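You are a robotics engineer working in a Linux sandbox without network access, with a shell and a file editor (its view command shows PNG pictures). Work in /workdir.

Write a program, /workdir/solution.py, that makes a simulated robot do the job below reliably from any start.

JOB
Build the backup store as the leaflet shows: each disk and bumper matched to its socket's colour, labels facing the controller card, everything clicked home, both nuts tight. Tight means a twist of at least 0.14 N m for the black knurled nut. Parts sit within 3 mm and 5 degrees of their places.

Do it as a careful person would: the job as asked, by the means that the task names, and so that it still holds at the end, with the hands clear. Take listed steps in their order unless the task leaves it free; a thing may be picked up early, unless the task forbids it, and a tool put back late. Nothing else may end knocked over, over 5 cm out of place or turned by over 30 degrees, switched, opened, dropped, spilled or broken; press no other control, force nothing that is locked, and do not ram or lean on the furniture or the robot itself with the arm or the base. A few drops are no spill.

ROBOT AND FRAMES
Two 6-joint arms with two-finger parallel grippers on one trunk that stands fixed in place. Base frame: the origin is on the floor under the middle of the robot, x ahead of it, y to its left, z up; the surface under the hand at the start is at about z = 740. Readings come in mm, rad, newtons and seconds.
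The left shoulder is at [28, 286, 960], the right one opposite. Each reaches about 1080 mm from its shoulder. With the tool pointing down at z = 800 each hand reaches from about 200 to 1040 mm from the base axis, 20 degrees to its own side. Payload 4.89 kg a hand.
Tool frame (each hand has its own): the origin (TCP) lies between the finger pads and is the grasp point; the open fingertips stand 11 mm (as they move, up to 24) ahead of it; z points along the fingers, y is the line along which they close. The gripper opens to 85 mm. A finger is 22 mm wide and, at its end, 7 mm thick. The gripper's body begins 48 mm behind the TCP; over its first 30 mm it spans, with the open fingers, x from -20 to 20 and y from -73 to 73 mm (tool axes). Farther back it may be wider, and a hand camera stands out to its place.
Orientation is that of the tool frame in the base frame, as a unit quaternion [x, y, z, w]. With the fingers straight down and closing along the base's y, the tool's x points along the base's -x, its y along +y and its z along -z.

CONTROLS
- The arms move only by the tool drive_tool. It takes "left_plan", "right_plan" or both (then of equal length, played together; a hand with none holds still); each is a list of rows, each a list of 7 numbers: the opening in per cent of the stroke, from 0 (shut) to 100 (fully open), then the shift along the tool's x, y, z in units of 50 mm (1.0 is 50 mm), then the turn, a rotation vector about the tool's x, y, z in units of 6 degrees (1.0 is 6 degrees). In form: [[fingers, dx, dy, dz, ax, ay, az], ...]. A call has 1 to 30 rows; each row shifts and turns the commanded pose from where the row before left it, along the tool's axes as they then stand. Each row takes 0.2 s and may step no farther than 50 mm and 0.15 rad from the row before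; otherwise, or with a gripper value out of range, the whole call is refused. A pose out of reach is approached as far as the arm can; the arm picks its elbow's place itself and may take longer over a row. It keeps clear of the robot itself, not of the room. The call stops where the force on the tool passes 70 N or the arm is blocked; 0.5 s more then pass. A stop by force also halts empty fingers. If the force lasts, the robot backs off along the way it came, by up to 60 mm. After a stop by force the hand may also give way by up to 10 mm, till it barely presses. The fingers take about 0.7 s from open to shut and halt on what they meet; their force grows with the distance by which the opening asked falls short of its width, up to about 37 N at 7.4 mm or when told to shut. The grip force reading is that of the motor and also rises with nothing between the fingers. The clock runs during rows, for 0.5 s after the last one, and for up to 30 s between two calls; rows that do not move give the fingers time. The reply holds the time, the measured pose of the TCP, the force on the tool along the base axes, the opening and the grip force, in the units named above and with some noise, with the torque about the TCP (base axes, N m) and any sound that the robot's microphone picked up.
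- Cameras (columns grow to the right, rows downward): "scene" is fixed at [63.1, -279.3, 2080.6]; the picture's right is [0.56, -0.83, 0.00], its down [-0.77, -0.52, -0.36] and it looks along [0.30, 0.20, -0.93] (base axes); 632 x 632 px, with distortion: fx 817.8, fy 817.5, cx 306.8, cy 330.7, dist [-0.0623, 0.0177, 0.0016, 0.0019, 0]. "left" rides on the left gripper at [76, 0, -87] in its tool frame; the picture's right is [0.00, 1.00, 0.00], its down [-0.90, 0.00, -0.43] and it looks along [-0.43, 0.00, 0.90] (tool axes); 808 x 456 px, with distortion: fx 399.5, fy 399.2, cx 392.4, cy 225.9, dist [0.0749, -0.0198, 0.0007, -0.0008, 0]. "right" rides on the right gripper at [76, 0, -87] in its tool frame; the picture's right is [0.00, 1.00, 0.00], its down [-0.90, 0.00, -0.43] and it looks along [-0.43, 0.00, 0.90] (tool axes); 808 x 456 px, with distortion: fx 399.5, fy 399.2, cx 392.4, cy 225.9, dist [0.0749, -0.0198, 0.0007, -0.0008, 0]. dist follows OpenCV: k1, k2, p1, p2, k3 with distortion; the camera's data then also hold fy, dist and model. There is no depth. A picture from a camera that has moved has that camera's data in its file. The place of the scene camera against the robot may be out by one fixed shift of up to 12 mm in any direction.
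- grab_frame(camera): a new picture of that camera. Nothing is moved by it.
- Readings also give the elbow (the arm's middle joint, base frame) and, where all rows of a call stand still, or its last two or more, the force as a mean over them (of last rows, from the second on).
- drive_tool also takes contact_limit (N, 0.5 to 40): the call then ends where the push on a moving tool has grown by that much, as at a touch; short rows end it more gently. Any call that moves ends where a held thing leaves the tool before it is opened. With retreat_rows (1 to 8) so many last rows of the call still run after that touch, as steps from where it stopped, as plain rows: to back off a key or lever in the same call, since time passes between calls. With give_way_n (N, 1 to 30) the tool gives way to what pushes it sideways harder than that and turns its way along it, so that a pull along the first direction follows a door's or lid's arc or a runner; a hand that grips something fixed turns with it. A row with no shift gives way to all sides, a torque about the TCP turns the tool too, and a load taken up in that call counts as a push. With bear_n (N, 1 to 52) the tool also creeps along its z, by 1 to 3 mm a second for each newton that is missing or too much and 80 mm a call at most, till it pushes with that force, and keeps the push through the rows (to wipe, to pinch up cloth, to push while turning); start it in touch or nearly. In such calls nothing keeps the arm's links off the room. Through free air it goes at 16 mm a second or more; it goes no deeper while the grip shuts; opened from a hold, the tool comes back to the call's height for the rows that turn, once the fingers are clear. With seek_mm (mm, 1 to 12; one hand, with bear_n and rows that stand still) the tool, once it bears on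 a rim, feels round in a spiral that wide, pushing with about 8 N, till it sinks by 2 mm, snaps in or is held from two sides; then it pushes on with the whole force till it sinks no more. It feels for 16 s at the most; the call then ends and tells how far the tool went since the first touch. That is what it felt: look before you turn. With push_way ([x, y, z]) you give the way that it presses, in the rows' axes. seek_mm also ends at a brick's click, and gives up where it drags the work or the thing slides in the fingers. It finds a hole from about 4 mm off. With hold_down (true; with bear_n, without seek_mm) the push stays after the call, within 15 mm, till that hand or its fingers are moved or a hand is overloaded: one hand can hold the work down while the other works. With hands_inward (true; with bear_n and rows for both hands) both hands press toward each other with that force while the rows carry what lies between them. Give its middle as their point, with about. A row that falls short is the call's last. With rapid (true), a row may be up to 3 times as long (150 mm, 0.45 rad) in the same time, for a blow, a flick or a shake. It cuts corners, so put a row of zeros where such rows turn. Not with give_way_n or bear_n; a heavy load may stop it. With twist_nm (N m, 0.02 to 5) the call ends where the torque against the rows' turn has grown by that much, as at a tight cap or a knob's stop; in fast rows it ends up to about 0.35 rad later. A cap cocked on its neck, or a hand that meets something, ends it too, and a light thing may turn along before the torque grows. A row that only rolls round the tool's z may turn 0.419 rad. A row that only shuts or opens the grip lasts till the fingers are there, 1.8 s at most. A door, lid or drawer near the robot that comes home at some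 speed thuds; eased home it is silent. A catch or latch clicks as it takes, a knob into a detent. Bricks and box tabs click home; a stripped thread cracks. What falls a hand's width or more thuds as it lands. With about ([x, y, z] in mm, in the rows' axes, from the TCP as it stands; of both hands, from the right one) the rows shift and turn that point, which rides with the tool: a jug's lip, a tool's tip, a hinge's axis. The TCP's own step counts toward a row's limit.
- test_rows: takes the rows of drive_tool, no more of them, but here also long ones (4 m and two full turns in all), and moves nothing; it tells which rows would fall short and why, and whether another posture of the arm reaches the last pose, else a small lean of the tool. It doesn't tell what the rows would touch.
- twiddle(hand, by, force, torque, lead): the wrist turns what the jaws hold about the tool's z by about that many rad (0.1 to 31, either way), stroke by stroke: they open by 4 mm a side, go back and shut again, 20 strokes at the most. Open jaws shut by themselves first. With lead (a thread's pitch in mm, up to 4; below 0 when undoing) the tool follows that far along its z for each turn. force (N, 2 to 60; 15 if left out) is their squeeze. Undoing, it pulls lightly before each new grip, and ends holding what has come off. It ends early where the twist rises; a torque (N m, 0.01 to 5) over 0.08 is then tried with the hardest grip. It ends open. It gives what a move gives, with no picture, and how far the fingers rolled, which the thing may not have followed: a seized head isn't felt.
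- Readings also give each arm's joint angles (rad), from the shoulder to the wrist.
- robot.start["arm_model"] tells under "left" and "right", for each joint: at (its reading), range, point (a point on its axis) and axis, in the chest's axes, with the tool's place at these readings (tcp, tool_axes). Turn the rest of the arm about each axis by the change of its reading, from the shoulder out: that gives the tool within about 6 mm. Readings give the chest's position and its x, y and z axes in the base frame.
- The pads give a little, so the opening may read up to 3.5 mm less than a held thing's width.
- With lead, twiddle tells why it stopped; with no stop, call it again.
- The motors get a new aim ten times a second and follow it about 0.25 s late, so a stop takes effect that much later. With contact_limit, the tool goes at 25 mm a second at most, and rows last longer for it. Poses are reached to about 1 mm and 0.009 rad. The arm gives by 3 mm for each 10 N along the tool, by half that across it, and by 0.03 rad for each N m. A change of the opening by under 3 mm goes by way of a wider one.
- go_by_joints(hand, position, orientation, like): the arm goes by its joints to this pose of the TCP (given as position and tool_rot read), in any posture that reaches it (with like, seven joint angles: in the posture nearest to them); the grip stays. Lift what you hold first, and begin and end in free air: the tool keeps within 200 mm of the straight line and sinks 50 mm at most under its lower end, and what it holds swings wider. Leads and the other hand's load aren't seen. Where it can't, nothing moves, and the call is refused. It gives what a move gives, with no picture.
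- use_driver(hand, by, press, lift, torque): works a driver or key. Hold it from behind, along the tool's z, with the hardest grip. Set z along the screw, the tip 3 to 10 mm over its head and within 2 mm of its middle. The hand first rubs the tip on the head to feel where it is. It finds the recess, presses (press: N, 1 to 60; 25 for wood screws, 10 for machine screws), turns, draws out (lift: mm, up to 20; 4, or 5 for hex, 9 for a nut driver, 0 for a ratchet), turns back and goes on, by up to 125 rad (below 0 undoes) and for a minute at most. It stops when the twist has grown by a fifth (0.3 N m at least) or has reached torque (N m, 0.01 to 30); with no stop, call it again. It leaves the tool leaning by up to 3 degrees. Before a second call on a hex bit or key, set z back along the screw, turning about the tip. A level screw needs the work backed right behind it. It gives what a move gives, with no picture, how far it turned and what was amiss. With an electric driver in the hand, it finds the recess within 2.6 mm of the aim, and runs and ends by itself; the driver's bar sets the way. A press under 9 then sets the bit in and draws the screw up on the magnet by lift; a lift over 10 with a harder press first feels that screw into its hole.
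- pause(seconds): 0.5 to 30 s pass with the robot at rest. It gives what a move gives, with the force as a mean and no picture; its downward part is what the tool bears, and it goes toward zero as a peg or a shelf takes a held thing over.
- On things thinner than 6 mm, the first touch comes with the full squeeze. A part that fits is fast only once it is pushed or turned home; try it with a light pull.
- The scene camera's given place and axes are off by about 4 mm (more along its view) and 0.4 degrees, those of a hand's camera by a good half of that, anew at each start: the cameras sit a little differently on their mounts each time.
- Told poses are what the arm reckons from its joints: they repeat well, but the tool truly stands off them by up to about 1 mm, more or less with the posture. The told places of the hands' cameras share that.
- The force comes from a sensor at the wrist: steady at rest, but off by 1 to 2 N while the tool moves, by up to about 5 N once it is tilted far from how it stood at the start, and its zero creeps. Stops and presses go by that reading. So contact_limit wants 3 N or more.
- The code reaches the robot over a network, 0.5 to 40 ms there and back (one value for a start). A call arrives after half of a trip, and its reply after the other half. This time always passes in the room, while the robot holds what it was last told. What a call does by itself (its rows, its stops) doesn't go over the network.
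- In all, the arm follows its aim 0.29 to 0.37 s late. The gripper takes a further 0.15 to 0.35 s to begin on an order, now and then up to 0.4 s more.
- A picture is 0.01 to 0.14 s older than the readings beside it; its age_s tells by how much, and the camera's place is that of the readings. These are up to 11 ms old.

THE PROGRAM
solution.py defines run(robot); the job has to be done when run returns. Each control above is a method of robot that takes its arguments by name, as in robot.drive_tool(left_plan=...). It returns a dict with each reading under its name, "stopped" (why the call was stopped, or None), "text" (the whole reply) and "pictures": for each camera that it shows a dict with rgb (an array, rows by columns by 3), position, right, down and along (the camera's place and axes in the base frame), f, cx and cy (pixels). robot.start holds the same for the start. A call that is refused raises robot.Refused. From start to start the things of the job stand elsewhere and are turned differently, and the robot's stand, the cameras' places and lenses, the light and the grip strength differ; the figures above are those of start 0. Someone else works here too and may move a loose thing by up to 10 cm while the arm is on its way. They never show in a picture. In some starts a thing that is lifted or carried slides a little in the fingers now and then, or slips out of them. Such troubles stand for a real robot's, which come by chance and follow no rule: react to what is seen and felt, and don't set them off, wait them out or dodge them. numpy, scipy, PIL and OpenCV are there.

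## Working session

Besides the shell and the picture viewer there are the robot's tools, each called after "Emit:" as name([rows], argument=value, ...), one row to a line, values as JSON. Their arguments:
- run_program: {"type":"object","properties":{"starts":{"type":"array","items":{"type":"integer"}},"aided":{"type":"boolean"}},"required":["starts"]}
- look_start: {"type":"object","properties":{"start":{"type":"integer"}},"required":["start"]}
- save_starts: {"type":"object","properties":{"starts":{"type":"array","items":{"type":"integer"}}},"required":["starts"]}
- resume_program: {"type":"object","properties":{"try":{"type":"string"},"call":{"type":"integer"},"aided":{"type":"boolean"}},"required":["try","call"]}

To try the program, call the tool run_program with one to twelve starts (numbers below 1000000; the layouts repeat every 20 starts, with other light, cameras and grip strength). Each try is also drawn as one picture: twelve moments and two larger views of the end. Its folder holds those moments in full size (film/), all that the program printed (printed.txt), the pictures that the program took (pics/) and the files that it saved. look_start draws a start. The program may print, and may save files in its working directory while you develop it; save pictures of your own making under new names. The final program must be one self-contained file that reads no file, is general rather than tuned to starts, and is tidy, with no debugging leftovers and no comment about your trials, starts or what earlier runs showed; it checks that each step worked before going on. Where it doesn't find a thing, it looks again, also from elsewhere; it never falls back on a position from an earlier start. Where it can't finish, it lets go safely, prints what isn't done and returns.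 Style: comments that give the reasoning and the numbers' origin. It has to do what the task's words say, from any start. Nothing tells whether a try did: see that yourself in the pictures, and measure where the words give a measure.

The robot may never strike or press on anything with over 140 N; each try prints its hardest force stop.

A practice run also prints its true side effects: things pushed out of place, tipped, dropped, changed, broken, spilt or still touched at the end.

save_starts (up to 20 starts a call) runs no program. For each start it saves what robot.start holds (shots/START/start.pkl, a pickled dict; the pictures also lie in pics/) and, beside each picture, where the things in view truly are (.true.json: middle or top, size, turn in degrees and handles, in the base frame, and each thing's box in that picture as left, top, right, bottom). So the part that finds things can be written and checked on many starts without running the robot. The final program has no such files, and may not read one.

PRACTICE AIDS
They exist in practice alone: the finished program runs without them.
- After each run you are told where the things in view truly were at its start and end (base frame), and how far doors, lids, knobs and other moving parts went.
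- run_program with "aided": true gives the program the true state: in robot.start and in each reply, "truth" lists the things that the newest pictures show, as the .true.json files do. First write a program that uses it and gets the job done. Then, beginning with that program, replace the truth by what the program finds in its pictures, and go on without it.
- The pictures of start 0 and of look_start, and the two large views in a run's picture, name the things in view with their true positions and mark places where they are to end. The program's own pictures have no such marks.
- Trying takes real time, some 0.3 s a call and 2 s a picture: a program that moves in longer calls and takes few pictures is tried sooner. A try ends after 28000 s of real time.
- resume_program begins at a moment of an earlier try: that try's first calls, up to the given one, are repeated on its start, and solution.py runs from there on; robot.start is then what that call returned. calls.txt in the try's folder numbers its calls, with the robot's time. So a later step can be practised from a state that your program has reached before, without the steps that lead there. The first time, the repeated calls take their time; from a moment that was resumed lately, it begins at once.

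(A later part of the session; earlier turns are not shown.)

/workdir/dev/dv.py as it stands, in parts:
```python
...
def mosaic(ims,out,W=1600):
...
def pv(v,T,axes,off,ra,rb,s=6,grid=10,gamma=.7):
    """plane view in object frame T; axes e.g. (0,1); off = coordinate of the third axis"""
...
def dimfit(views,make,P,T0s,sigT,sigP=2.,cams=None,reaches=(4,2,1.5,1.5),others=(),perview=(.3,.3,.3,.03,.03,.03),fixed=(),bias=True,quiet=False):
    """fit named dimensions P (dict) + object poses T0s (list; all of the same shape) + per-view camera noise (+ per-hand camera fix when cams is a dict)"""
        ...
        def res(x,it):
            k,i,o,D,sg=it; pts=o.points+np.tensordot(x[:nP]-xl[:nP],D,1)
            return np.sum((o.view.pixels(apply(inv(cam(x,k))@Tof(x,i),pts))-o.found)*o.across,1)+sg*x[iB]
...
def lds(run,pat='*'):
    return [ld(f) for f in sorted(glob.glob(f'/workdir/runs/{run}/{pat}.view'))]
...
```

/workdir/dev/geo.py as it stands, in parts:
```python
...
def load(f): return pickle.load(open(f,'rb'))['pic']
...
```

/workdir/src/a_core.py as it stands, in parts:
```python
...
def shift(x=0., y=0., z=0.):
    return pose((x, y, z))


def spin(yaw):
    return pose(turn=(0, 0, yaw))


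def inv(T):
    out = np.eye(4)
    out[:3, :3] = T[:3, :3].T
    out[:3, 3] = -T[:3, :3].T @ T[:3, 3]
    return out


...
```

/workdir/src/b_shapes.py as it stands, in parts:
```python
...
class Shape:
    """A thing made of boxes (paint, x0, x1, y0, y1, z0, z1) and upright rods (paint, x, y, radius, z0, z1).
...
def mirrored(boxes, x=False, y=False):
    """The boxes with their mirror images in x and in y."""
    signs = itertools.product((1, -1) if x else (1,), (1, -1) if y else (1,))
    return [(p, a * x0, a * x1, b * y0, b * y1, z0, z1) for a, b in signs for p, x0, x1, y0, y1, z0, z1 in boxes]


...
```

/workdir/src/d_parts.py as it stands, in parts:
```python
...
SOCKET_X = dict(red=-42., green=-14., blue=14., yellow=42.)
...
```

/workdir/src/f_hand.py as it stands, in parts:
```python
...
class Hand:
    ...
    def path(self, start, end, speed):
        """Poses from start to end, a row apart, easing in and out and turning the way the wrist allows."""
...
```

View /workdir/v/a.png

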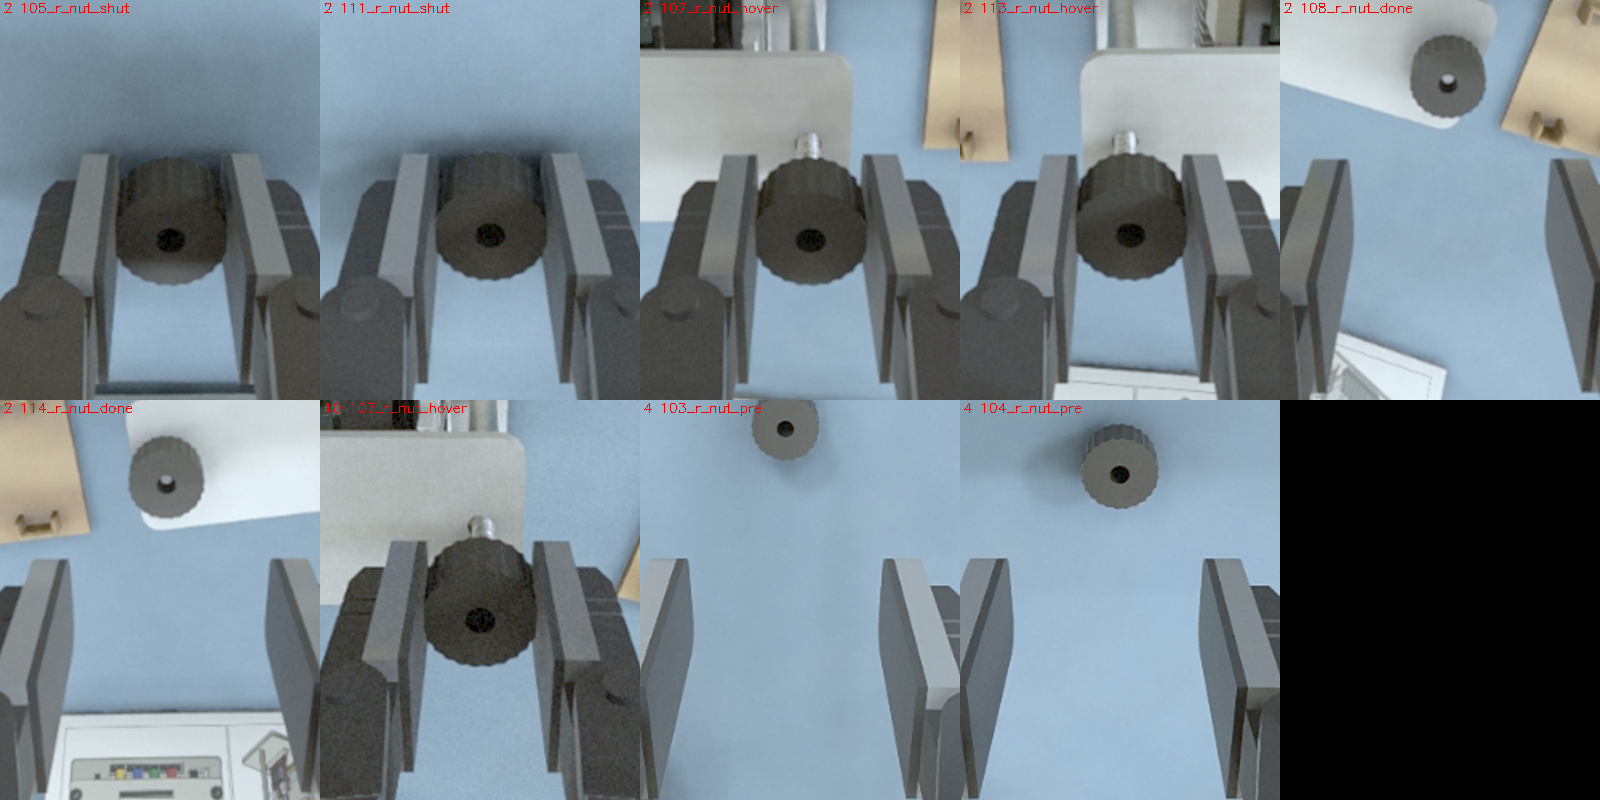

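```bash
cd /workdir; export OMP_NUM_THREADS=1; cat > dev/cal4.py <<'E'
exec(open('/workdir/dev/dv.py').read())
import copy
def groups(kind,runs):
    for r in runs:
        H=pickle.load(open(f'runs/{r}/held.pk','rb')); fs=sorted(glob.glob(f'runs/{r}/*{kind}_shut.view'))
        for f in fs[:2]:
            n=int(os.path.basename(f)[:3]); vs=[lds(r,'%03d*'%k)[0] for k in range(n-2,n+3)]
            if [v.name.split('_')[-1] for v in vs]!=['pre','pre','shut','up','hover']: continue
            T=vs[2].tool@H[n]
            for v in vs[2:]:
                M=T@inv(v.tool@H[n]); v.camera=M@v.camera; v.tool=M@v.tool
            yield r,vs,T
B=block
M={
'disk':(dict(t=9.5,w=70,h=100,z0=.1,bw=62,b0=72,b1=89,pw=60,p1=40),lambda p,c:Shape([B('silver',p['t'],p['w'],p['z0'],p['h']),B(c,p['t']+.1,p['bw'],p['b0'],p['b1']),B('board',.1,p['pw'],p['z0'],p['p1'],-p['t']/2)],blunt=[B('unknown',.1,59,20,67,p['t']/2)])),
'bumper':(dict(t=15,w=76,h=14,z0=.5),lambda p,c:Shape([B(c,p['t'],p['w'],p['z0'],p['h'])])),
'fan':(dict(t=15,w=70,h=70,z0=.1),lambda p,c:Shape([B('black',p['t'],p['w'],p['z0'],p['h'])],blunt=[B('unknown',p['t']+.2,62,4,66)])),
'filter':(dict(t=6,w=70,h=70,z0=.1,tt=5,tw=24,th=88,mw=58,m0=6,m1=64),lambda p,c:Shape([B('white',p['t'],p['w'],p['z0'],p['h']),B('white',p['tt'],p['tw'],p['h'],p['th']),B('mat',p['t']+.1,p['mw'],p['m0'],p['m1'])])),
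'card':(dict(w=56,h=80,z0=.1,g=4,ct=6,cw=14,cy=14,c0=60,c1=78),lambda p,c:Shape([B('olive',.8,p['w'],p['z0'],p['h'],-.4),B('maroon',.8,p['w'],p['z0'],p['h'],.4),B('yellow',1.7,p['w']-4,p['z0'],p['g'])]+[B('paper',p['ct'],p['cw'],p['c0'],p['c1'],.8+p['ct']/2,y) for y in (-p['cy'],p['cy'])],blunt=[B('unknown',6,30,20,50,3.8)])),
'wall':(dict(l=118,t=12,f=8,z0=.1,wl=116,wt=3,wh=59.5,h=62,rw=4,rt=11,rh=58,ro=7.35,tt=9),lambda p,c:Shape([B('slate',p['l'],p['t'],p['z0'],p['f']),B('slate',p['wl'],p['wt'],p['f'],p['wh']),B('slate',p['wl'],1,p['wh'],p['h'])]+[b for x in SOCKET_X.values() for s in (-1,1) for b in (B('slate',p['rw'],p['rt'],p['f'],p['rh'],x+s*p['ro']),B('slate',1,p['tt'],p['rh'],p['h'],x+s*p['ro']))])),
'bar':(dict(l=248,w=44,t=4,hl=90,hw=11,h0=18,h1=26,ll=11,lw=11,lx=39.5,r=3),lambda p,c:Shape([B('white',p['l'],p['w'],0,p['t']),B('black',p['hl'],p['hw'],p['h0'],p['h1'])]+[B('black',p['ll'],p['lw'],p['t'],p['h0'],x) for x in (-p['lx'],p['lx'])],blunt=mirrored([('unknown',118,125,16,23,0,p['t']+.2)],True,True),rods=[('black',x,0,p['r'],p['t'],p['t']+.05) for x in (-114,114)])),
'backplane':(dict(l=104,w=44,sw=9,sl=42,sh=8.6),lambda p,c:Shape([B('board',p['l'],p['w'],0,1.6)]+[B(k,p['sw'],p['sl'],1.6,p['sh'],x) for k,x in SOCKET_X.items()])),
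'nut':(dict(r=11,h=17,z0=.1,hr=2.7),lambda p,c:Shape(rods=[('black',0,0,p['r'],p['z0'],p['h'])],spacing=1.5)),
}
for kind in sys.argv[1:]:
    P,mk=M[kind]; res=[]
    for r,vs,T in groups(kind,['007_start0','008_start2','008_start4','008_start7','008_start10']):
        c=vs[0].name.split('_')[2].split('-')[0]; last={}
        def make(p): last.update(p); return mk(p,c)
        try: dimfit(vs,make,P,[T],[.5,.5,.3,.3,1.5 if kind=='card' else .3,.5],sigP=1.,reaches=(5,2.5,1.5,1.5),perview=(.25,.25,.25,.1,.1,.1),bias=0,quiet=True)
        except Exception as e: print(e); continue
        res.append([last[k] for k in P])
    a=np.array(res); print(kind,len(a),'  '.join('%s=%.2f(%.2f)'%(k,np.median(c),c.std()) for k,c in zip(P,a.T)))
E
(python3 dev/cal4.py disk bumper fan filter card > /tmp/o1 & python3 dev/cal4.py wall bar backplane nut > /tmp/o2; wait); cat /tmp/o1 /tmp/o2
```

```text
disk 10 t=9.55(0.18)  w=70.38(0.09)  h=98.95(0.39)  z0=1.06(0.28)  bw=62.05(0.20)  b0=72.13(0.25)  b1=89.19(0.29)  pw=60.36(0.05)  p1=41.07(0.24)
bumper 10 t=15.35(0.47)  w=75.84(0.26)  h=13.34(0.51)  z0=1.78(0.64)
fan 5 t=15.21(0.03)  w=69.55(0.04)  h=69.54(0.24)  z0=1.63(0.22)
filter 5 t=5.96(0.07)  w=70.31(0.15)  h=68.84(0.49)  z0=-0.20(1.43)  tt=3.59(0.07)  tw=24.06(0.06)  th=88.00(0.38)  mw=59.76(0.12)  m0=7.64(0.77)  m1=64.03(0.45)
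card 5 w=56.50(0.10)  h=79.09(0.16)  z0=-1.02(0.13)  g=4.10(0.12)  ct=6.12(0.03)  cw=14.15(0.02)  cy=14.12(0.03)  c0=60.00(0.01)  c1=79.06(0.15)
wall 10 l=117.55(0.32)  t=12.07(0.04)  f=8.59(0.45)  z0=0.56(0.51)  wl=117.38(0.16)  wt=3.30(0.02)  wh=60.29(0.24)  h=62.09(0.21)  rw=3.67(0.34)  rt=11.77(0.05)  rh=59.43(0.13)  ro=7.40(0.02)  tt=11.58(1.28)
bar 5 l=248.10(0.10)  w=44.09(0.05)  t=4.37(0.15)  hl=89.83(0.06)  hw=11.94(0.04)  h0=18.02(0.09)  h1=24.80(0.11)  ll=9.77(0.15)  lw=11.96(0.02)  lx=39.94(0.02)  r=2.83(0.05)
backplane 5 l=103.75(0.05)  w=43.81(0.05)  sw=8.87(0.04)  sl=41.91(0.06)  sh=8.49(0.05)
nut 7 r=10.80(0.03)  h=16.78(0.38)  z0=2.20(1.84)  hr=2.70(0.00)
```

```bash
cd /workdir; export OMP_NUM_THREADS=1; python3 - <<'E'
import pickle,numpy as np
np.set_printoptions(precision=1,suppress=True,linewidth=200)
s=pickle.load(open('shots/0/start.pkl','rb')); m=s['arm_model']['left']
for k,v in m.items(): print(k,np.array(v).tolist())
E
cat > dev/t5.py <<'E'
exec(open('/workdir/dev/dv.py').read())
ims=[]
v=lds('007_start0','*red-disk_pre')[0]; T=shift(514.3,189,746)@spin(-88.2)
ims.append(pv(v,T,(0,1),0,(-105,85),(-60,60),s=4,gamma=.8))
v=lds('007_start0','*card_pre')[0]; T=shift(513.1,-294.7,746)@spin(-90)
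ims.append(pv(v,T,(0,1),0,(-90,90),(-60,60),s=4,gamma=.8))
v=lds('007_start0','*wall_done')[1]; T=shift(353.7,-13.3,750)@spin(-87.2)
ims.append(pv(v,T,(0,1),0,(-60,60),(-30,30),s=4,gamma=.8))
v=lds('007_start0','*red-disk_up')[0]; T=shift(514.3,189,746)@spin(-88.2)
ims.append(pv(v,T,(0,1),20,(-105,85),(-60,60),s=3,gamma=.8))
mosaic(ims,'v/a.png',1500)
E
python3 dev/t5.py
```

```text
at [0.23562, 0.11537, 0.0, 1.78041, 1.89665, 1.57097, 0.23579]
range [[-2.96706, 2.96706], [-1.65806, 1.95477], [0.0, 0.0], [0.03491, 2.86234], [-1.15192, 4.76475], [-2.96706, 2.96706], [-3.05433, 3.05433]]
point [[60.0, 420.0, 0.0], [27.8, 285.8, 0.0], [27.8, 285.8, 0.0], [105.9, 401.8, 422.2], [467.1, 315.1, 297.0], [437.5, 191.6, 297.0], [534.8, 168.2, 197.1]]
axis [[0.0, 0.0, -1.0], [0.2334, 0.9724, 0.0], [0.0, 0.0, 0.0], [0.2334, 0.9724, 0.0], [-0.2334, -0.9724, 0.0], [0.9724, -0.2334, 0.0008], [-0.0008, 0.0001, 1.0]]
slides [False, False, False, False, False, False, False]
tcp [534.9, 168.2, 55.0]
tool_axes [[-1.0, -0.0002, -0.0008], [-0.0002, 1.0, -0.0001], [0.0008, -0.0001, -1.0]]
```

View /workdir/v/a.png

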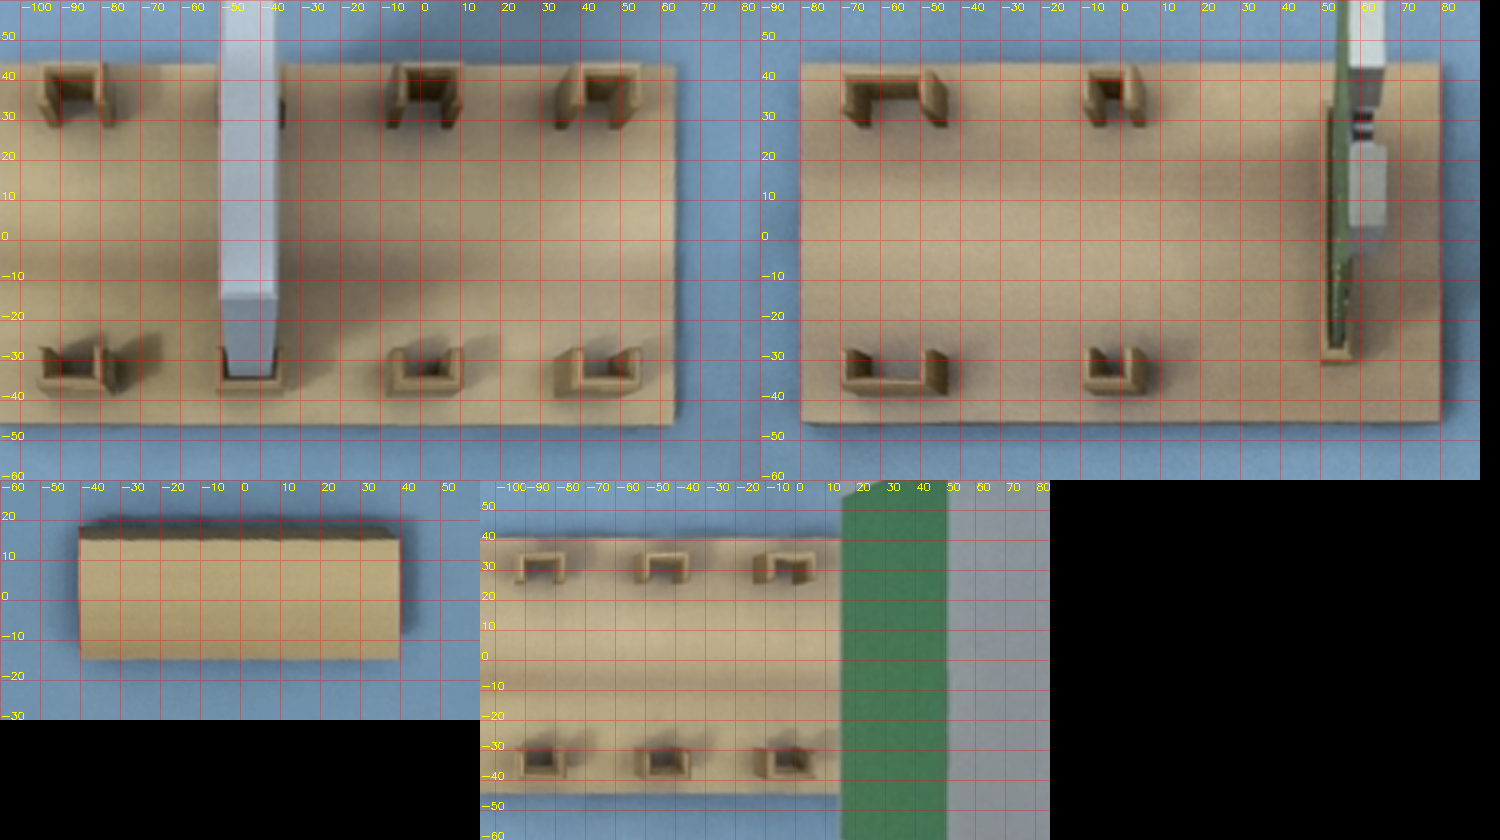

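```bash
cd /workdir; wc -l src/*.py dev/*.py; cat src/a_core.py src/b_shapes.py
```

```text
   60 src/a_core.py
  117 src/b_shapes.py
  222 src/c_vision.py
   66 src/d_parts.py
  116 src/f_hand.py
   26 dev/cal1.py
   19 dev/cal2.py
   23 dev/cal3.py
   33 dev/cal4.py
  137 dev/dv.py
   16 dev/e1.py
   47 dev/e2.py
   39 dev/e3.py
   22 dev/e4.py
  103 dev/e5.py
  133 dev/e6.py
  177 dev/e7.py
   35 dev/geo.py
   25 dev/rec.py
    6 dev/show.py
    7 dev/t1.py
    9 dev/t2.py
   23 dev/t3.py
    3 dev/t4.py
   11 dev/t5.py
    9 dev/t6.py
   20 dev/vw.py
   61 dev/xlib.py
 1565 total
import itertools

import cv2
import numpy as np
from scipy.spatial.transform import Rotation


# ------------------------------------------------------------------ poses
# A pose is a 4 x 4 matrix, in mm. Angles are in degrees unless a name says otherwise.

def pose(position=(0, 0, 0), turn=(0, 0, 0)):
    """The pose with this place and this rotation vector (degrees)."""
    T = np.eye(4)
    T[:3, :3] = cv2.Rodrigues(np.radians(np.asarray(turn, float)))[0]
    T[:3, 3] = position
    return T


def shift(x=0., y=0., z=0.):
    return pose((x, y, z))


def spin(yaw):
    return pose(turn=(0, 0, yaw))


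def inv(T):
    out = np.eye(4)
    out[:3, :3] = T[:3, :3].T
    out[:3, 3] = -T[:3, :3].T @ T[:3, 3]
    return out


def apply(T, points):
    return np.asarray(points, float) @ T[:3, :3].T + T[:3, 3]


def turn_of(T):
    return Rotation.from_matrix(T[:3, :3]).as_rotvec(degrees=True)


def yaw_of(T):
    return np.degrees(np.arctan2(T[1, 0], T[0, 0]))


def wrap(angle):
    return (angle + 180.) % 360. - 180.


def norm(v):
    return np.linalg.norm(v, axis=-1)


def unit(v):
    return v / np.maximum(norm(v), 1e-9)[..., None]


def nudged(T, x, pivot):
    """T shifted by x[:3] and turned by x[3:] about the pivot, all in the frame that T maps into."""
    return shift(*(pivot + x[:3])) @ pose(turn=x[3:6]) @ shift(*-pivot) @ T


# ------------------------------------------------------------------ shapes

BENCH_Z = 740.

# How the upward faces look once a picture is scaled so that the bench has its colour below.
PAINT = dict(bench=(100, 135, 165), white=(225, 225, 225), black=(52, 50, 46), mat=(72, 72, 70), slate=(70, 75, 88),
             silver=(205, 208, 220), steel=(170, 165, 150), paper=(235, 232, 220), wood=(165, 120, 72),
             board=(45, 100, 45), olive=(85, 120, 50), maroon=(130, 35, 45), red=(200, 60, 55), green=(60, 150, 70),
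             blue=(55, 100, 200), yellow=(230, 190, 50), pad=(45, 45, 48), unknown=(0, 0, 0))
PAINT_INDEX = {name: k for k, name in enumerate(PAINT)}
PAINT_RGB = np.array(list(PAINT.values()), float)


def enter_boxes(boxes, origin, rays):
    """For rays x boxes (each a low and a high corner): where the ray enters (inf: never), and through which axis."""
    steep = 1 / np.where(np.abs(rays) < 1e-9, 1e-9, rays)[:, None]
    a, b = (boxes[:, 0] - origin) * steep, (boxes[:, 1] - origin) * steep
    first, last = np.minimum(a, b), np.maximum(a, b).min(2)
    t = first.max(2)
    return np.where((t <= last) & (last > 0), t, np.inf), first.argmax(2)


class Shape:
    """A thing made of boxes (paint, x0, x1, y0, y1, z0, z1) and upright rods (paint, x, y, radius, z0, z1).

    Boxes under blunt are rounded or bevelled in fact: they hide things, but give no edges to measure."""

    def __init__(self, boxes=(), rods=(), blunt=(), spacing=2.5):
        every = list(boxes) + list(blunt)
        self.boxes = np.sort(np.array([b[1:] for b in every], float).reshape(-1, 3, 2), 2).transpose(0, 2, 1)
        self.rods = np.array([r[1:] for r in rods], float).reshape(-1, 5)
        self.paints = np.array([PAINT_INDEX[p[0]] for p in every + list(rods)])
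        around = [[(x - r, y - r, z0), (x + r, y + r, z1)] for x, y, r, z0, z1 in self.rods]
        self.blocks = np.r_[self.boxes, np.reshape(around, (-1, 2, 3))]
        self.bounds = np.array([self.blocks[:, 0].min(0), self.blocks[:, 1].max(0)])
        self.middle, self.spacing = self.bounds.mean(0), spacing
        self.corners = np.array(list(itertools.product(*self.bounds.T)))
        points, tangents = [np.zeros((0, 3))], [np.zeros((0, 3))]
        for box, axis in itertools.product(self.boxes[:len(boxes)], range(3)):
            spans = [self.stations(*box[:, k]) if k == axis else box[:, k] for k in range(3)]
            points.append(np.reshape(list(itertools.product(*spans)), (-1, 3)))
            tangents.append(np.tile(np.eye(3)[axis], (len(points[-1]), 1)))
        for x, y, r, z0, z1 in self.rods:
            angle = np.linspace(0, 2 * np.pi, max(12, int(4 * np.pi * r / spacing)), endpoint=False)
            for z in (z0, z1):
                points.append(np.c_[x + r * np.cos(angle), y + r * np.sin(angle), np.full(len(angle), z)])
                tangents.append(np.c_[-np.sin(angle), np.cos(angle), 0 * angle])
        self.points, self.tangents = np.concatenate(points), np.concatenate(tangents)

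    def stations(self, low, high):
        """Places along an edge, away from its corners."""
        if high - low < 2.5:
            return np.zeros(0)
        count = int(np.clip(round((high - low) / self.spacing), 2, 30))
        return low + (high - low) * (np.arange(count) + 1) / (count + 1)

    def edges(self, eye):
        """Points on the edges and their directions; a rod's flanks depend on where it is seen from."""
        points, tangents = [self.points], [self.tangents]
        for x, y, r, z0, z1 in self.rods:
            toward = np.arctan2(eye[1] - y, eye[0] - x)
            half = np.arccos(min(1., r / max(np.hypot(eye[0] - x, eye[1] - y), 1e-6)))
            z = self.stations(z0, z1)
            for angle in (toward - half, toward + half):
                points.append(np.c_[0 * z + x + r * np.cos(angle), 0 * z + y + r * np.sin(angle), z])
                tangents.append(np.tile([0., 0., 1.], (len(z), 1)))
        return np.concatenate(points), np.concatenate(tangents)

    def hit(self, origin, rays):
        """Distance, paint and normal where rays, in the shape's frame, meet it."""
        row = np.arange(len(rays))
        t, axis = enter_boxes(self.blocks, origin, rays)
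        flank = np.zeros(t.shape, bool)
        for k, (x, y, r, _, _) in enumerate(self.rods, len(self.boxes)):
            o, d = origin[:2] - (x, y), rays[:, :2]
            a, b = np.maximum(np.sum(d * d, 1), 1e-12), d @ o
            root = np.sqrt(np.maximum(b * b - a * (o @ o - r * r), 0))
            enter, leave = (-b - root) / a, (-b + root) / a
            flank[:, k] = enter > t[:, k] - 1e-6
            meet = np.maximum(enter, np.minimum(t[:, k], 1e6))
            z = origin[2] + meet * rays[:, 2]
            within = (root > 0) & (meet < leave) & (np.abs(z - self.blocks[k, :, 2].mean())
                                                    < np.ptp(self.blocks[k, :, 2]) / 2 + 1e-3)
            t[:, k] = np.where(within, meet, np.inf)
        first = t.argmin(1)
        t = t[row, first]
        normal = -np.eye(3)[axis[row, first]] * np.sign(rays)
        outward = (origin + np.minimum(t, 1e6)[:, None] * rays - self.blocks[first].mean(1)) * [1, 1, 0]
        return t, self.paints[first], np.where(flank[row, first][:, None], unit(outward), normal)


def mirrored(boxes, x=False, y=False):
    """The boxes with their mirror images in x and in y."""
    signs = itertools.product((1, -1) if x else (1,), (1, -1) if y else (1,))
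    return [(p, a * x0, a * x1, b * y0, b * y1, z0, z1) for a, b in signs for p, x0, x1, y0, y1, z0, z1 in boxes]


def block(paint, length, width, z0, z1, x=0., y=0.):
    return paint, x - length / 2, x + length / 2, y - width / 2, y + width / 2, z0, z1


def fingertip(opening):
    """How far the fingertips stand ahead of the TCP: each swings on a link 57 mm long (11 mm open, 24 shut)."""
    return np.sqrt(57. ** 2 - (opening / 2 - 5.) ** 2) - 32.3


def gripper_bodies(view):
    """What the hand's own fingers hide in its picture: the pads, their backing and the links, with a margin."""
    if view.tool is None:
        return []
    y, z = view.opening / 2, fingertip(view.opening)
    boxes = [('unknown', -12, 12, y - .3, y + 9, z - 39, z + 1), ('unknown', -10, 10, y + 6, y + 15, z - 39, z - 3),
             ('unknown', -21, 21, y - 1, y + 24, z - 60, z - 34), ('unknown', -21, 21, y, 78, z - 75, z - 42),
             ('unknown', -22, 22, -75, 75, -80, -38)]
    return [(Shape(blunt=mirrored(boxes, y=True)), view.tool)]
```

```bash
cd /workdir; cat src/c_vision.py
```

```text
# ------------------------------------------------------------------ pictures

def balanced(rgb):
    """The picture scaled so that the bench, its commonest bluish colour, has its usual one."""
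    coarse = cv2.resize(rgb, None, fx=.125, fy=.125, interpolation=cv2.INTER_AREA).reshape(-1, 3).astype(float) + 1
    blue, green = coarse[:, 2] / coarse[:, 0], coarse[:, 1] / coarse[:, 0]
    bench = coarse[(blue > 1.1) & (blue < 2.6) & (green > 1.08) & (coarse[:, 2] > .9 * coarse[:, 1])
                   & (coarse[:, 1] > 55)]
    if len(bench) < 50:
        return rgb.astype(np.float32)
    tint = np.median(bench / bench[:, 1:2], 0)
    return (rgb * (PAINT['bench'] / (tint * np.percentile(bench[:, 1], 60)))).astype(np.float32)


class View:
    """One picture of a hand camera, with the camera's pose and the hand's pose and opening."""

    def __init__(self, picture, hand=None, tool=None, opening=85.):
        self.hand, self.tool, self.opening = hand, tool, opening
        self.told = np.eye(4)
        axes = np.array([picture['right'], picture['down'], picture['along']], float).T
        self.told[:3, :3] = Rotation.from_matrix(axes).as_matrix()
        self.told[:3, 3] = picture['position']
        self.camera = self.told
        self.focal = np.array([picture['f'], picture.get('fy', picture['f'])], float)
        self.centre = np.array([picture['cx'], picture['cy']], float)
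        self.dist = np.array(picture.get('dist', np.zeros(5)), float)
        self.raw = np.asarray(picture['rgb'])
        self.image = balanced(self.raw)
        self.size = np.array(self.image.shape[1::-1])

    def pixels(self, in_camera):
        """Where points given in the camera's frame show (OpenCV's lens model)."""
        depth = np.maximum(in_camera[..., 2], 1.)
        x, y = np.clip(in_camera[..., 0] / depth, -1.6, 1.6), np.clip(in_camera[..., 1] / depth, -1.2, 1.2)
        k1, k2, p1, p2, k3 = self.dist
        r = x * x + y * y
        gain = 1 + r * (k1 + r * (k2 + r * k3))
        return self.centre + self.focal * np.stack([x * gain + 2 * p1 * x * y + p2 * (r + 2 * x * x),
                                                    y * gain + p1 * (r + 2 * y * y) + 2 * p2 * x * y], -1)

    def project(self, points):
        return self.pixels(apply(inv(self.camera), points))

    def rays(self, pixels):
        """Unit rays through pixels, in the base frame."""
        K = np.array([[self.focal[0], 0, self.centre[0]], [0, self.focal[1], self.centre[1]], [0, 0, 1]])
        flat = cv2.undistortPoints(np.asarray(pixels, float).reshape(-1, 1, 2), K, self.dist)[:, 0]
        return unit(np.c_[flat, np.ones(len(flat))]) @ self.camera[:3, :3].T

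    def inside(self, pixels, margin=2):
        return np.all((pixels >= margin) & (pixels <= self.size - 1 - margin), -1)

    def sample(self, pixels, image=None):
        """Interpolated values at an array of pixels of any shape."""
        image = self.image if image is None else image
        flat = pixels.reshape(-1, 2).astype(np.float32)
        grid = np.resize(flat, (len(flat) // 1024 + 1, 1024, 2))        # remap takes under 32767 a side
        out = cv2.remap(image, grid, None, cv2.INTER_LINEAR, borderMode=cv2.BORDER_REPLICATE)
        return out.reshape(-1, *image.shape[2:])[:len(flat)].reshape(*pixels.shape[:-1], *image.shape[2:])


# ------------------------------------------------------------------ fitting shapes to edges

def cast(bodies, origin, rays):
    """Distance, paint, face normal and number of what each ray meets first among (shape, pose) pairs (bench: -1)."""
    depth = np.where(rays[:, 2] < -1e-3, (BENCH_Z - origin[2]) / np.minimum(rays[:, 2], -1e-3), 1e4) + .3
    paint, body = np.full(len(rays), PAINT_INDEX['bench']), np.full(len(rays), -1)
    normal = np.tile([0., 0., 1.], (len(rays), 1))
    for k, (shape, T) in enumerate(bodies):
        o, d = apply(inv(T), origin), rays @ T[:3, :3]
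        near = np.flatnonzero(np.isfinite(enter_boxes(shape.bounds[None], o, d)[0][:, 0]))
        if len(near):
            t, p, n = shape.hit(o, d[near])
            first = t < depth[near]
            chosen = near[first]
            depth[chosen], paint[chosen], normal[chosen], body[chosen] = t[first], p[first], n[first] @ T[:3, :3].T, k
    return depth, paint, normal, body


def shaded(paint, normal):
    """The colour to expect: the light comes from above, so upright faces show about 0.6 as bright."""
    return PAINT_RGB[paint] * (.6 + .4 * np.maximum(normal[:, 2], -.3))[:, None]


class Outline:
    """The points of a shape's edges that a view should show, each with the change of colour across it."""

    def __init__(self, view, shape, T, others, reach, clear=2.5):
        self.view = view
        eye = view.camera[:3, 3]
        points, tangents = shape.edges(apply(inv(T), eye))
        world = apply(T, points)
        at = view.project(world)
        along = view.project(apply(T, points + tangents)) - at
        end_on = norm(along) * norm(world - eye) / view.focal[0] < .15
        keep = view.inside(at, 4) & ~end_on & ((world - eye) @ view.camera[:3, 2] > 20)
        points, world, at, along = points[keep], world[keep], at[keep], unit(along[keep])
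        across = along[:, ::-1] * [1, -1]
        self.points, self.at, self.across, self.change = points, at, across, np.zeros((len(at), 3))
        if not len(at):
            return
        bodies = [(shape, T)] + list(others) + gripper_bodies(view)
        steps = np.array([-clear, -.8, .8, clear])
        rays = np.r_[unit(world - eye), view.rays(at + steps[:, None, None] * across)]
        depth, paint, normal, body = cast(bodies, eye, rays)
        colour = shaded(paint, normal).reshape(5, -1, 3)
        paint, own = paint.reshape(5, -1), body.reshape(5, -1) == 0
        # What lies behind the shape is taken from the picture, just beyond where the edge is sought.
        for side, near, far in ((-1, 2, 1), (1, 3, 4)):
            behind = view.sample(at + side * (reach + np.array([1., 2.]))[:, None, None] * across).mean(0)
            colour[near][~own[near]] = behind[~own[near]]
            colour[far][~own[far]] = behind[~own[far]]
        change = colour[3] - colour[2]
        # A second edge close by would pull the measure toward itself, unless it is much the fainter one.
        crowd = np.maximum(norm(colour[1] - colour[2]), norm(colour[4] - colour[3]))
        hidden = (paint == PAINT_INDEX['unknown']) & (own | (body.reshape(5, -1) > len(others)))
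        keep = ((depth[:len(at)] > norm(world - eye) - 1.) & (norm(change) > 18) & (crowd < .45 * norm(change))
                & ~hidden.any(0) & (own[2] | own[3]))
        self.points, self.at, self.across, self.change = points[keep], at[keep], across[keep], change[keep]

    def profile(self, reach):
        """Offsets across each edge (px) and how steeply the picture changes there in the expected way."""
        offsets = np.arange(-reach - 1, reach + 1.01, .5)
        along = self.across[:, ::-1] * [-1, 1]
        pixels = (self.at[:, None, None] + offsets[None, :, None, None] * self.across[:, None, None]
                  + np.array([-2, -.7, .7, 2])[None, None, :, None] * along[:, None, None])
        level = np.einsum('nkc,nc->nk', self.view.sample(pixels).mean(2), unit(self.change))
        return offsets[1:-1], level[:, 2:] - level[:, :-2]

    def match(self, reach):
        """Find each edge within reach px: sets found (pixels) and weight (0 where none shows)."""
        self.found, self.weight = self.at, np.zeros(len(self.at))
        if not len(self.at):
            return self
        offsets, slope = self.profile(reach)
        middle = slope[:, 1:-1]
        peak = (middle >= slope[:, :-2]) & (middle > slope[:, 2:])
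        # A blurred edge climbs by about 0.4 of its step per px; steeper ones are no likelier to be ours.
        usual = .4 * norm(self.change)[:, None]
        merit = peak * np.minimum(middle, usual) * np.exp(-.5 * (offsets[1:-1] / reach) ** 2)
        best, row = merit.argmax(1) + 1, np.arange(len(slope))
        before, top, after = slope[row, best - 1], slope[row, best], slope[row, best + 1]
        fine = np.clip(.5 * (before - after) / np.minimum(before - 2 * top + after, -1e-6), -1, 1)
        self.found = self.at + (offsets[best] + .5 * fine)[:, None] * self.across
        shows = (merit.max(1) > 0) & (top > np.maximum(3., .18 * usual[:, 0]))
        self.weight = shows * np.clip(top / 20., .2, 1.)
        return self

    def misses(self, in_camera):
        """Distance (px) from each edge, with the shape at this pose in the camera's frame, to the one found."""
        return np.sum((self.view.pixels(apply(in_camera, self.points)) - self.found) * self.across, 1)


def solve(misses, weight, x, sigma, scale):
    """Robust least squares (Tukey's weights, cut off at scale px), with x drawn to 0 by its spread sigma.

    Returns x and its covariance. An edge point counts as good to 0.6 px: neighbours share their errors."""
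    free = np.flatnonzero(sigma > 0)
    x = x.copy()
    for cut in (2.5 * scale, 1.5 * scale, scale, scale):
        r = misses(x)
        J = np.array([(misses(x + 1e-3 * np.eye(len(x))[k]) - r) / 1e-3 for k in free]).T
        w = weight * np.maximum(1 - (r / cut) ** 2, 0) ** 2 / .6 ** 2
        H = J.T @ (w[:, None] * J) + np.diag(sigma[free] ** -2.)
        x[free] -= np.linalg.solve(H, J.T @ (w * r) + x[free] / sigma[free] ** 2)
    spread = np.zeros((len(x), len(x)))
    spread[np.ix_(free, free)] = np.linalg.inv(H)
    return x, spread


class Fit:
    """A shape's pose refined on the edges in some views.

    sigma is how far the guess may be off: mm along, then degrees about, the axes of frame (0: not at all).
    share is the part of the expected edge points that were found within 1 px."""

    def __init__(self, views, shape, guess, sigma, others=(), reaches=(6, 3, 1.5), frame=np.eye(4), start=None):
        sigma = np.asarray(sigma, float)
        pivot = apply(inv(frame) @ guess, shape.middle)

        def placed(x):
            return frame @ nudged(inv(frame) @ guess, x, pivot)

        def misses(x):
            T = placed(x)
            return np.concatenate([o.misses(inv(o.view.camera) @ T) for o in self.outlines])

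        x = np.zeros(6) if start is None else start
        for reach in reaches:
            self.outlines = [Outline(v, shape, placed(x), others, reach).match(reach) for v in views]
            weight = np.concatenate([o.weight for o in self.outlines])
            x, self.spread = solve(misses, weight, x, sigma, max(.5 * reach, 1.))
        self.pose, self.step = placed(x), x
        self.residual = misses(x)
        self.good = (np.abs(self.residual) < 1) & (weight > 0)
        self.count = int(self.good.sum())
        self.share = self.count / max(len(weight), 1)


def calibrate(views, base, mount):
    """The camera's true place on the hand and the base's pose, from views of the base from several sides."""
    sigma = np.array([3, 3, .1, .05, .05, 2] + [3, 3, 3, .5, .5, .5])       # the base lies flat on the bench

    def placed(x):
        return nudged(base, x[:6], base[:3, 3]), mount @ pose(x[6:9], x[9:])

    def misses(x):
        T, camera = placed(x)
        return np.concatenate([o.misses(inv(o.view.tool @ camera) @ T) for o in outlines])

    x = np.zeros(12)
    for reach in (8, 4, 2, 1.5, None):
        for view in views:
            view.camera = view.tool @ placed(x)[1]
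        if reach:
            outlines = [Outline(v, BASE, placed(x)[0], (), reach).match(reach) for v in views]
            weight = np.concatenate([o.weight for o in outlines])
            x, _ = solve(misses, weight, x, sigma, max(.5 * reach, 1.))
    return *placed(x), np.mean((np.abs(misses(x)) < 1) & (weight > 0))
```

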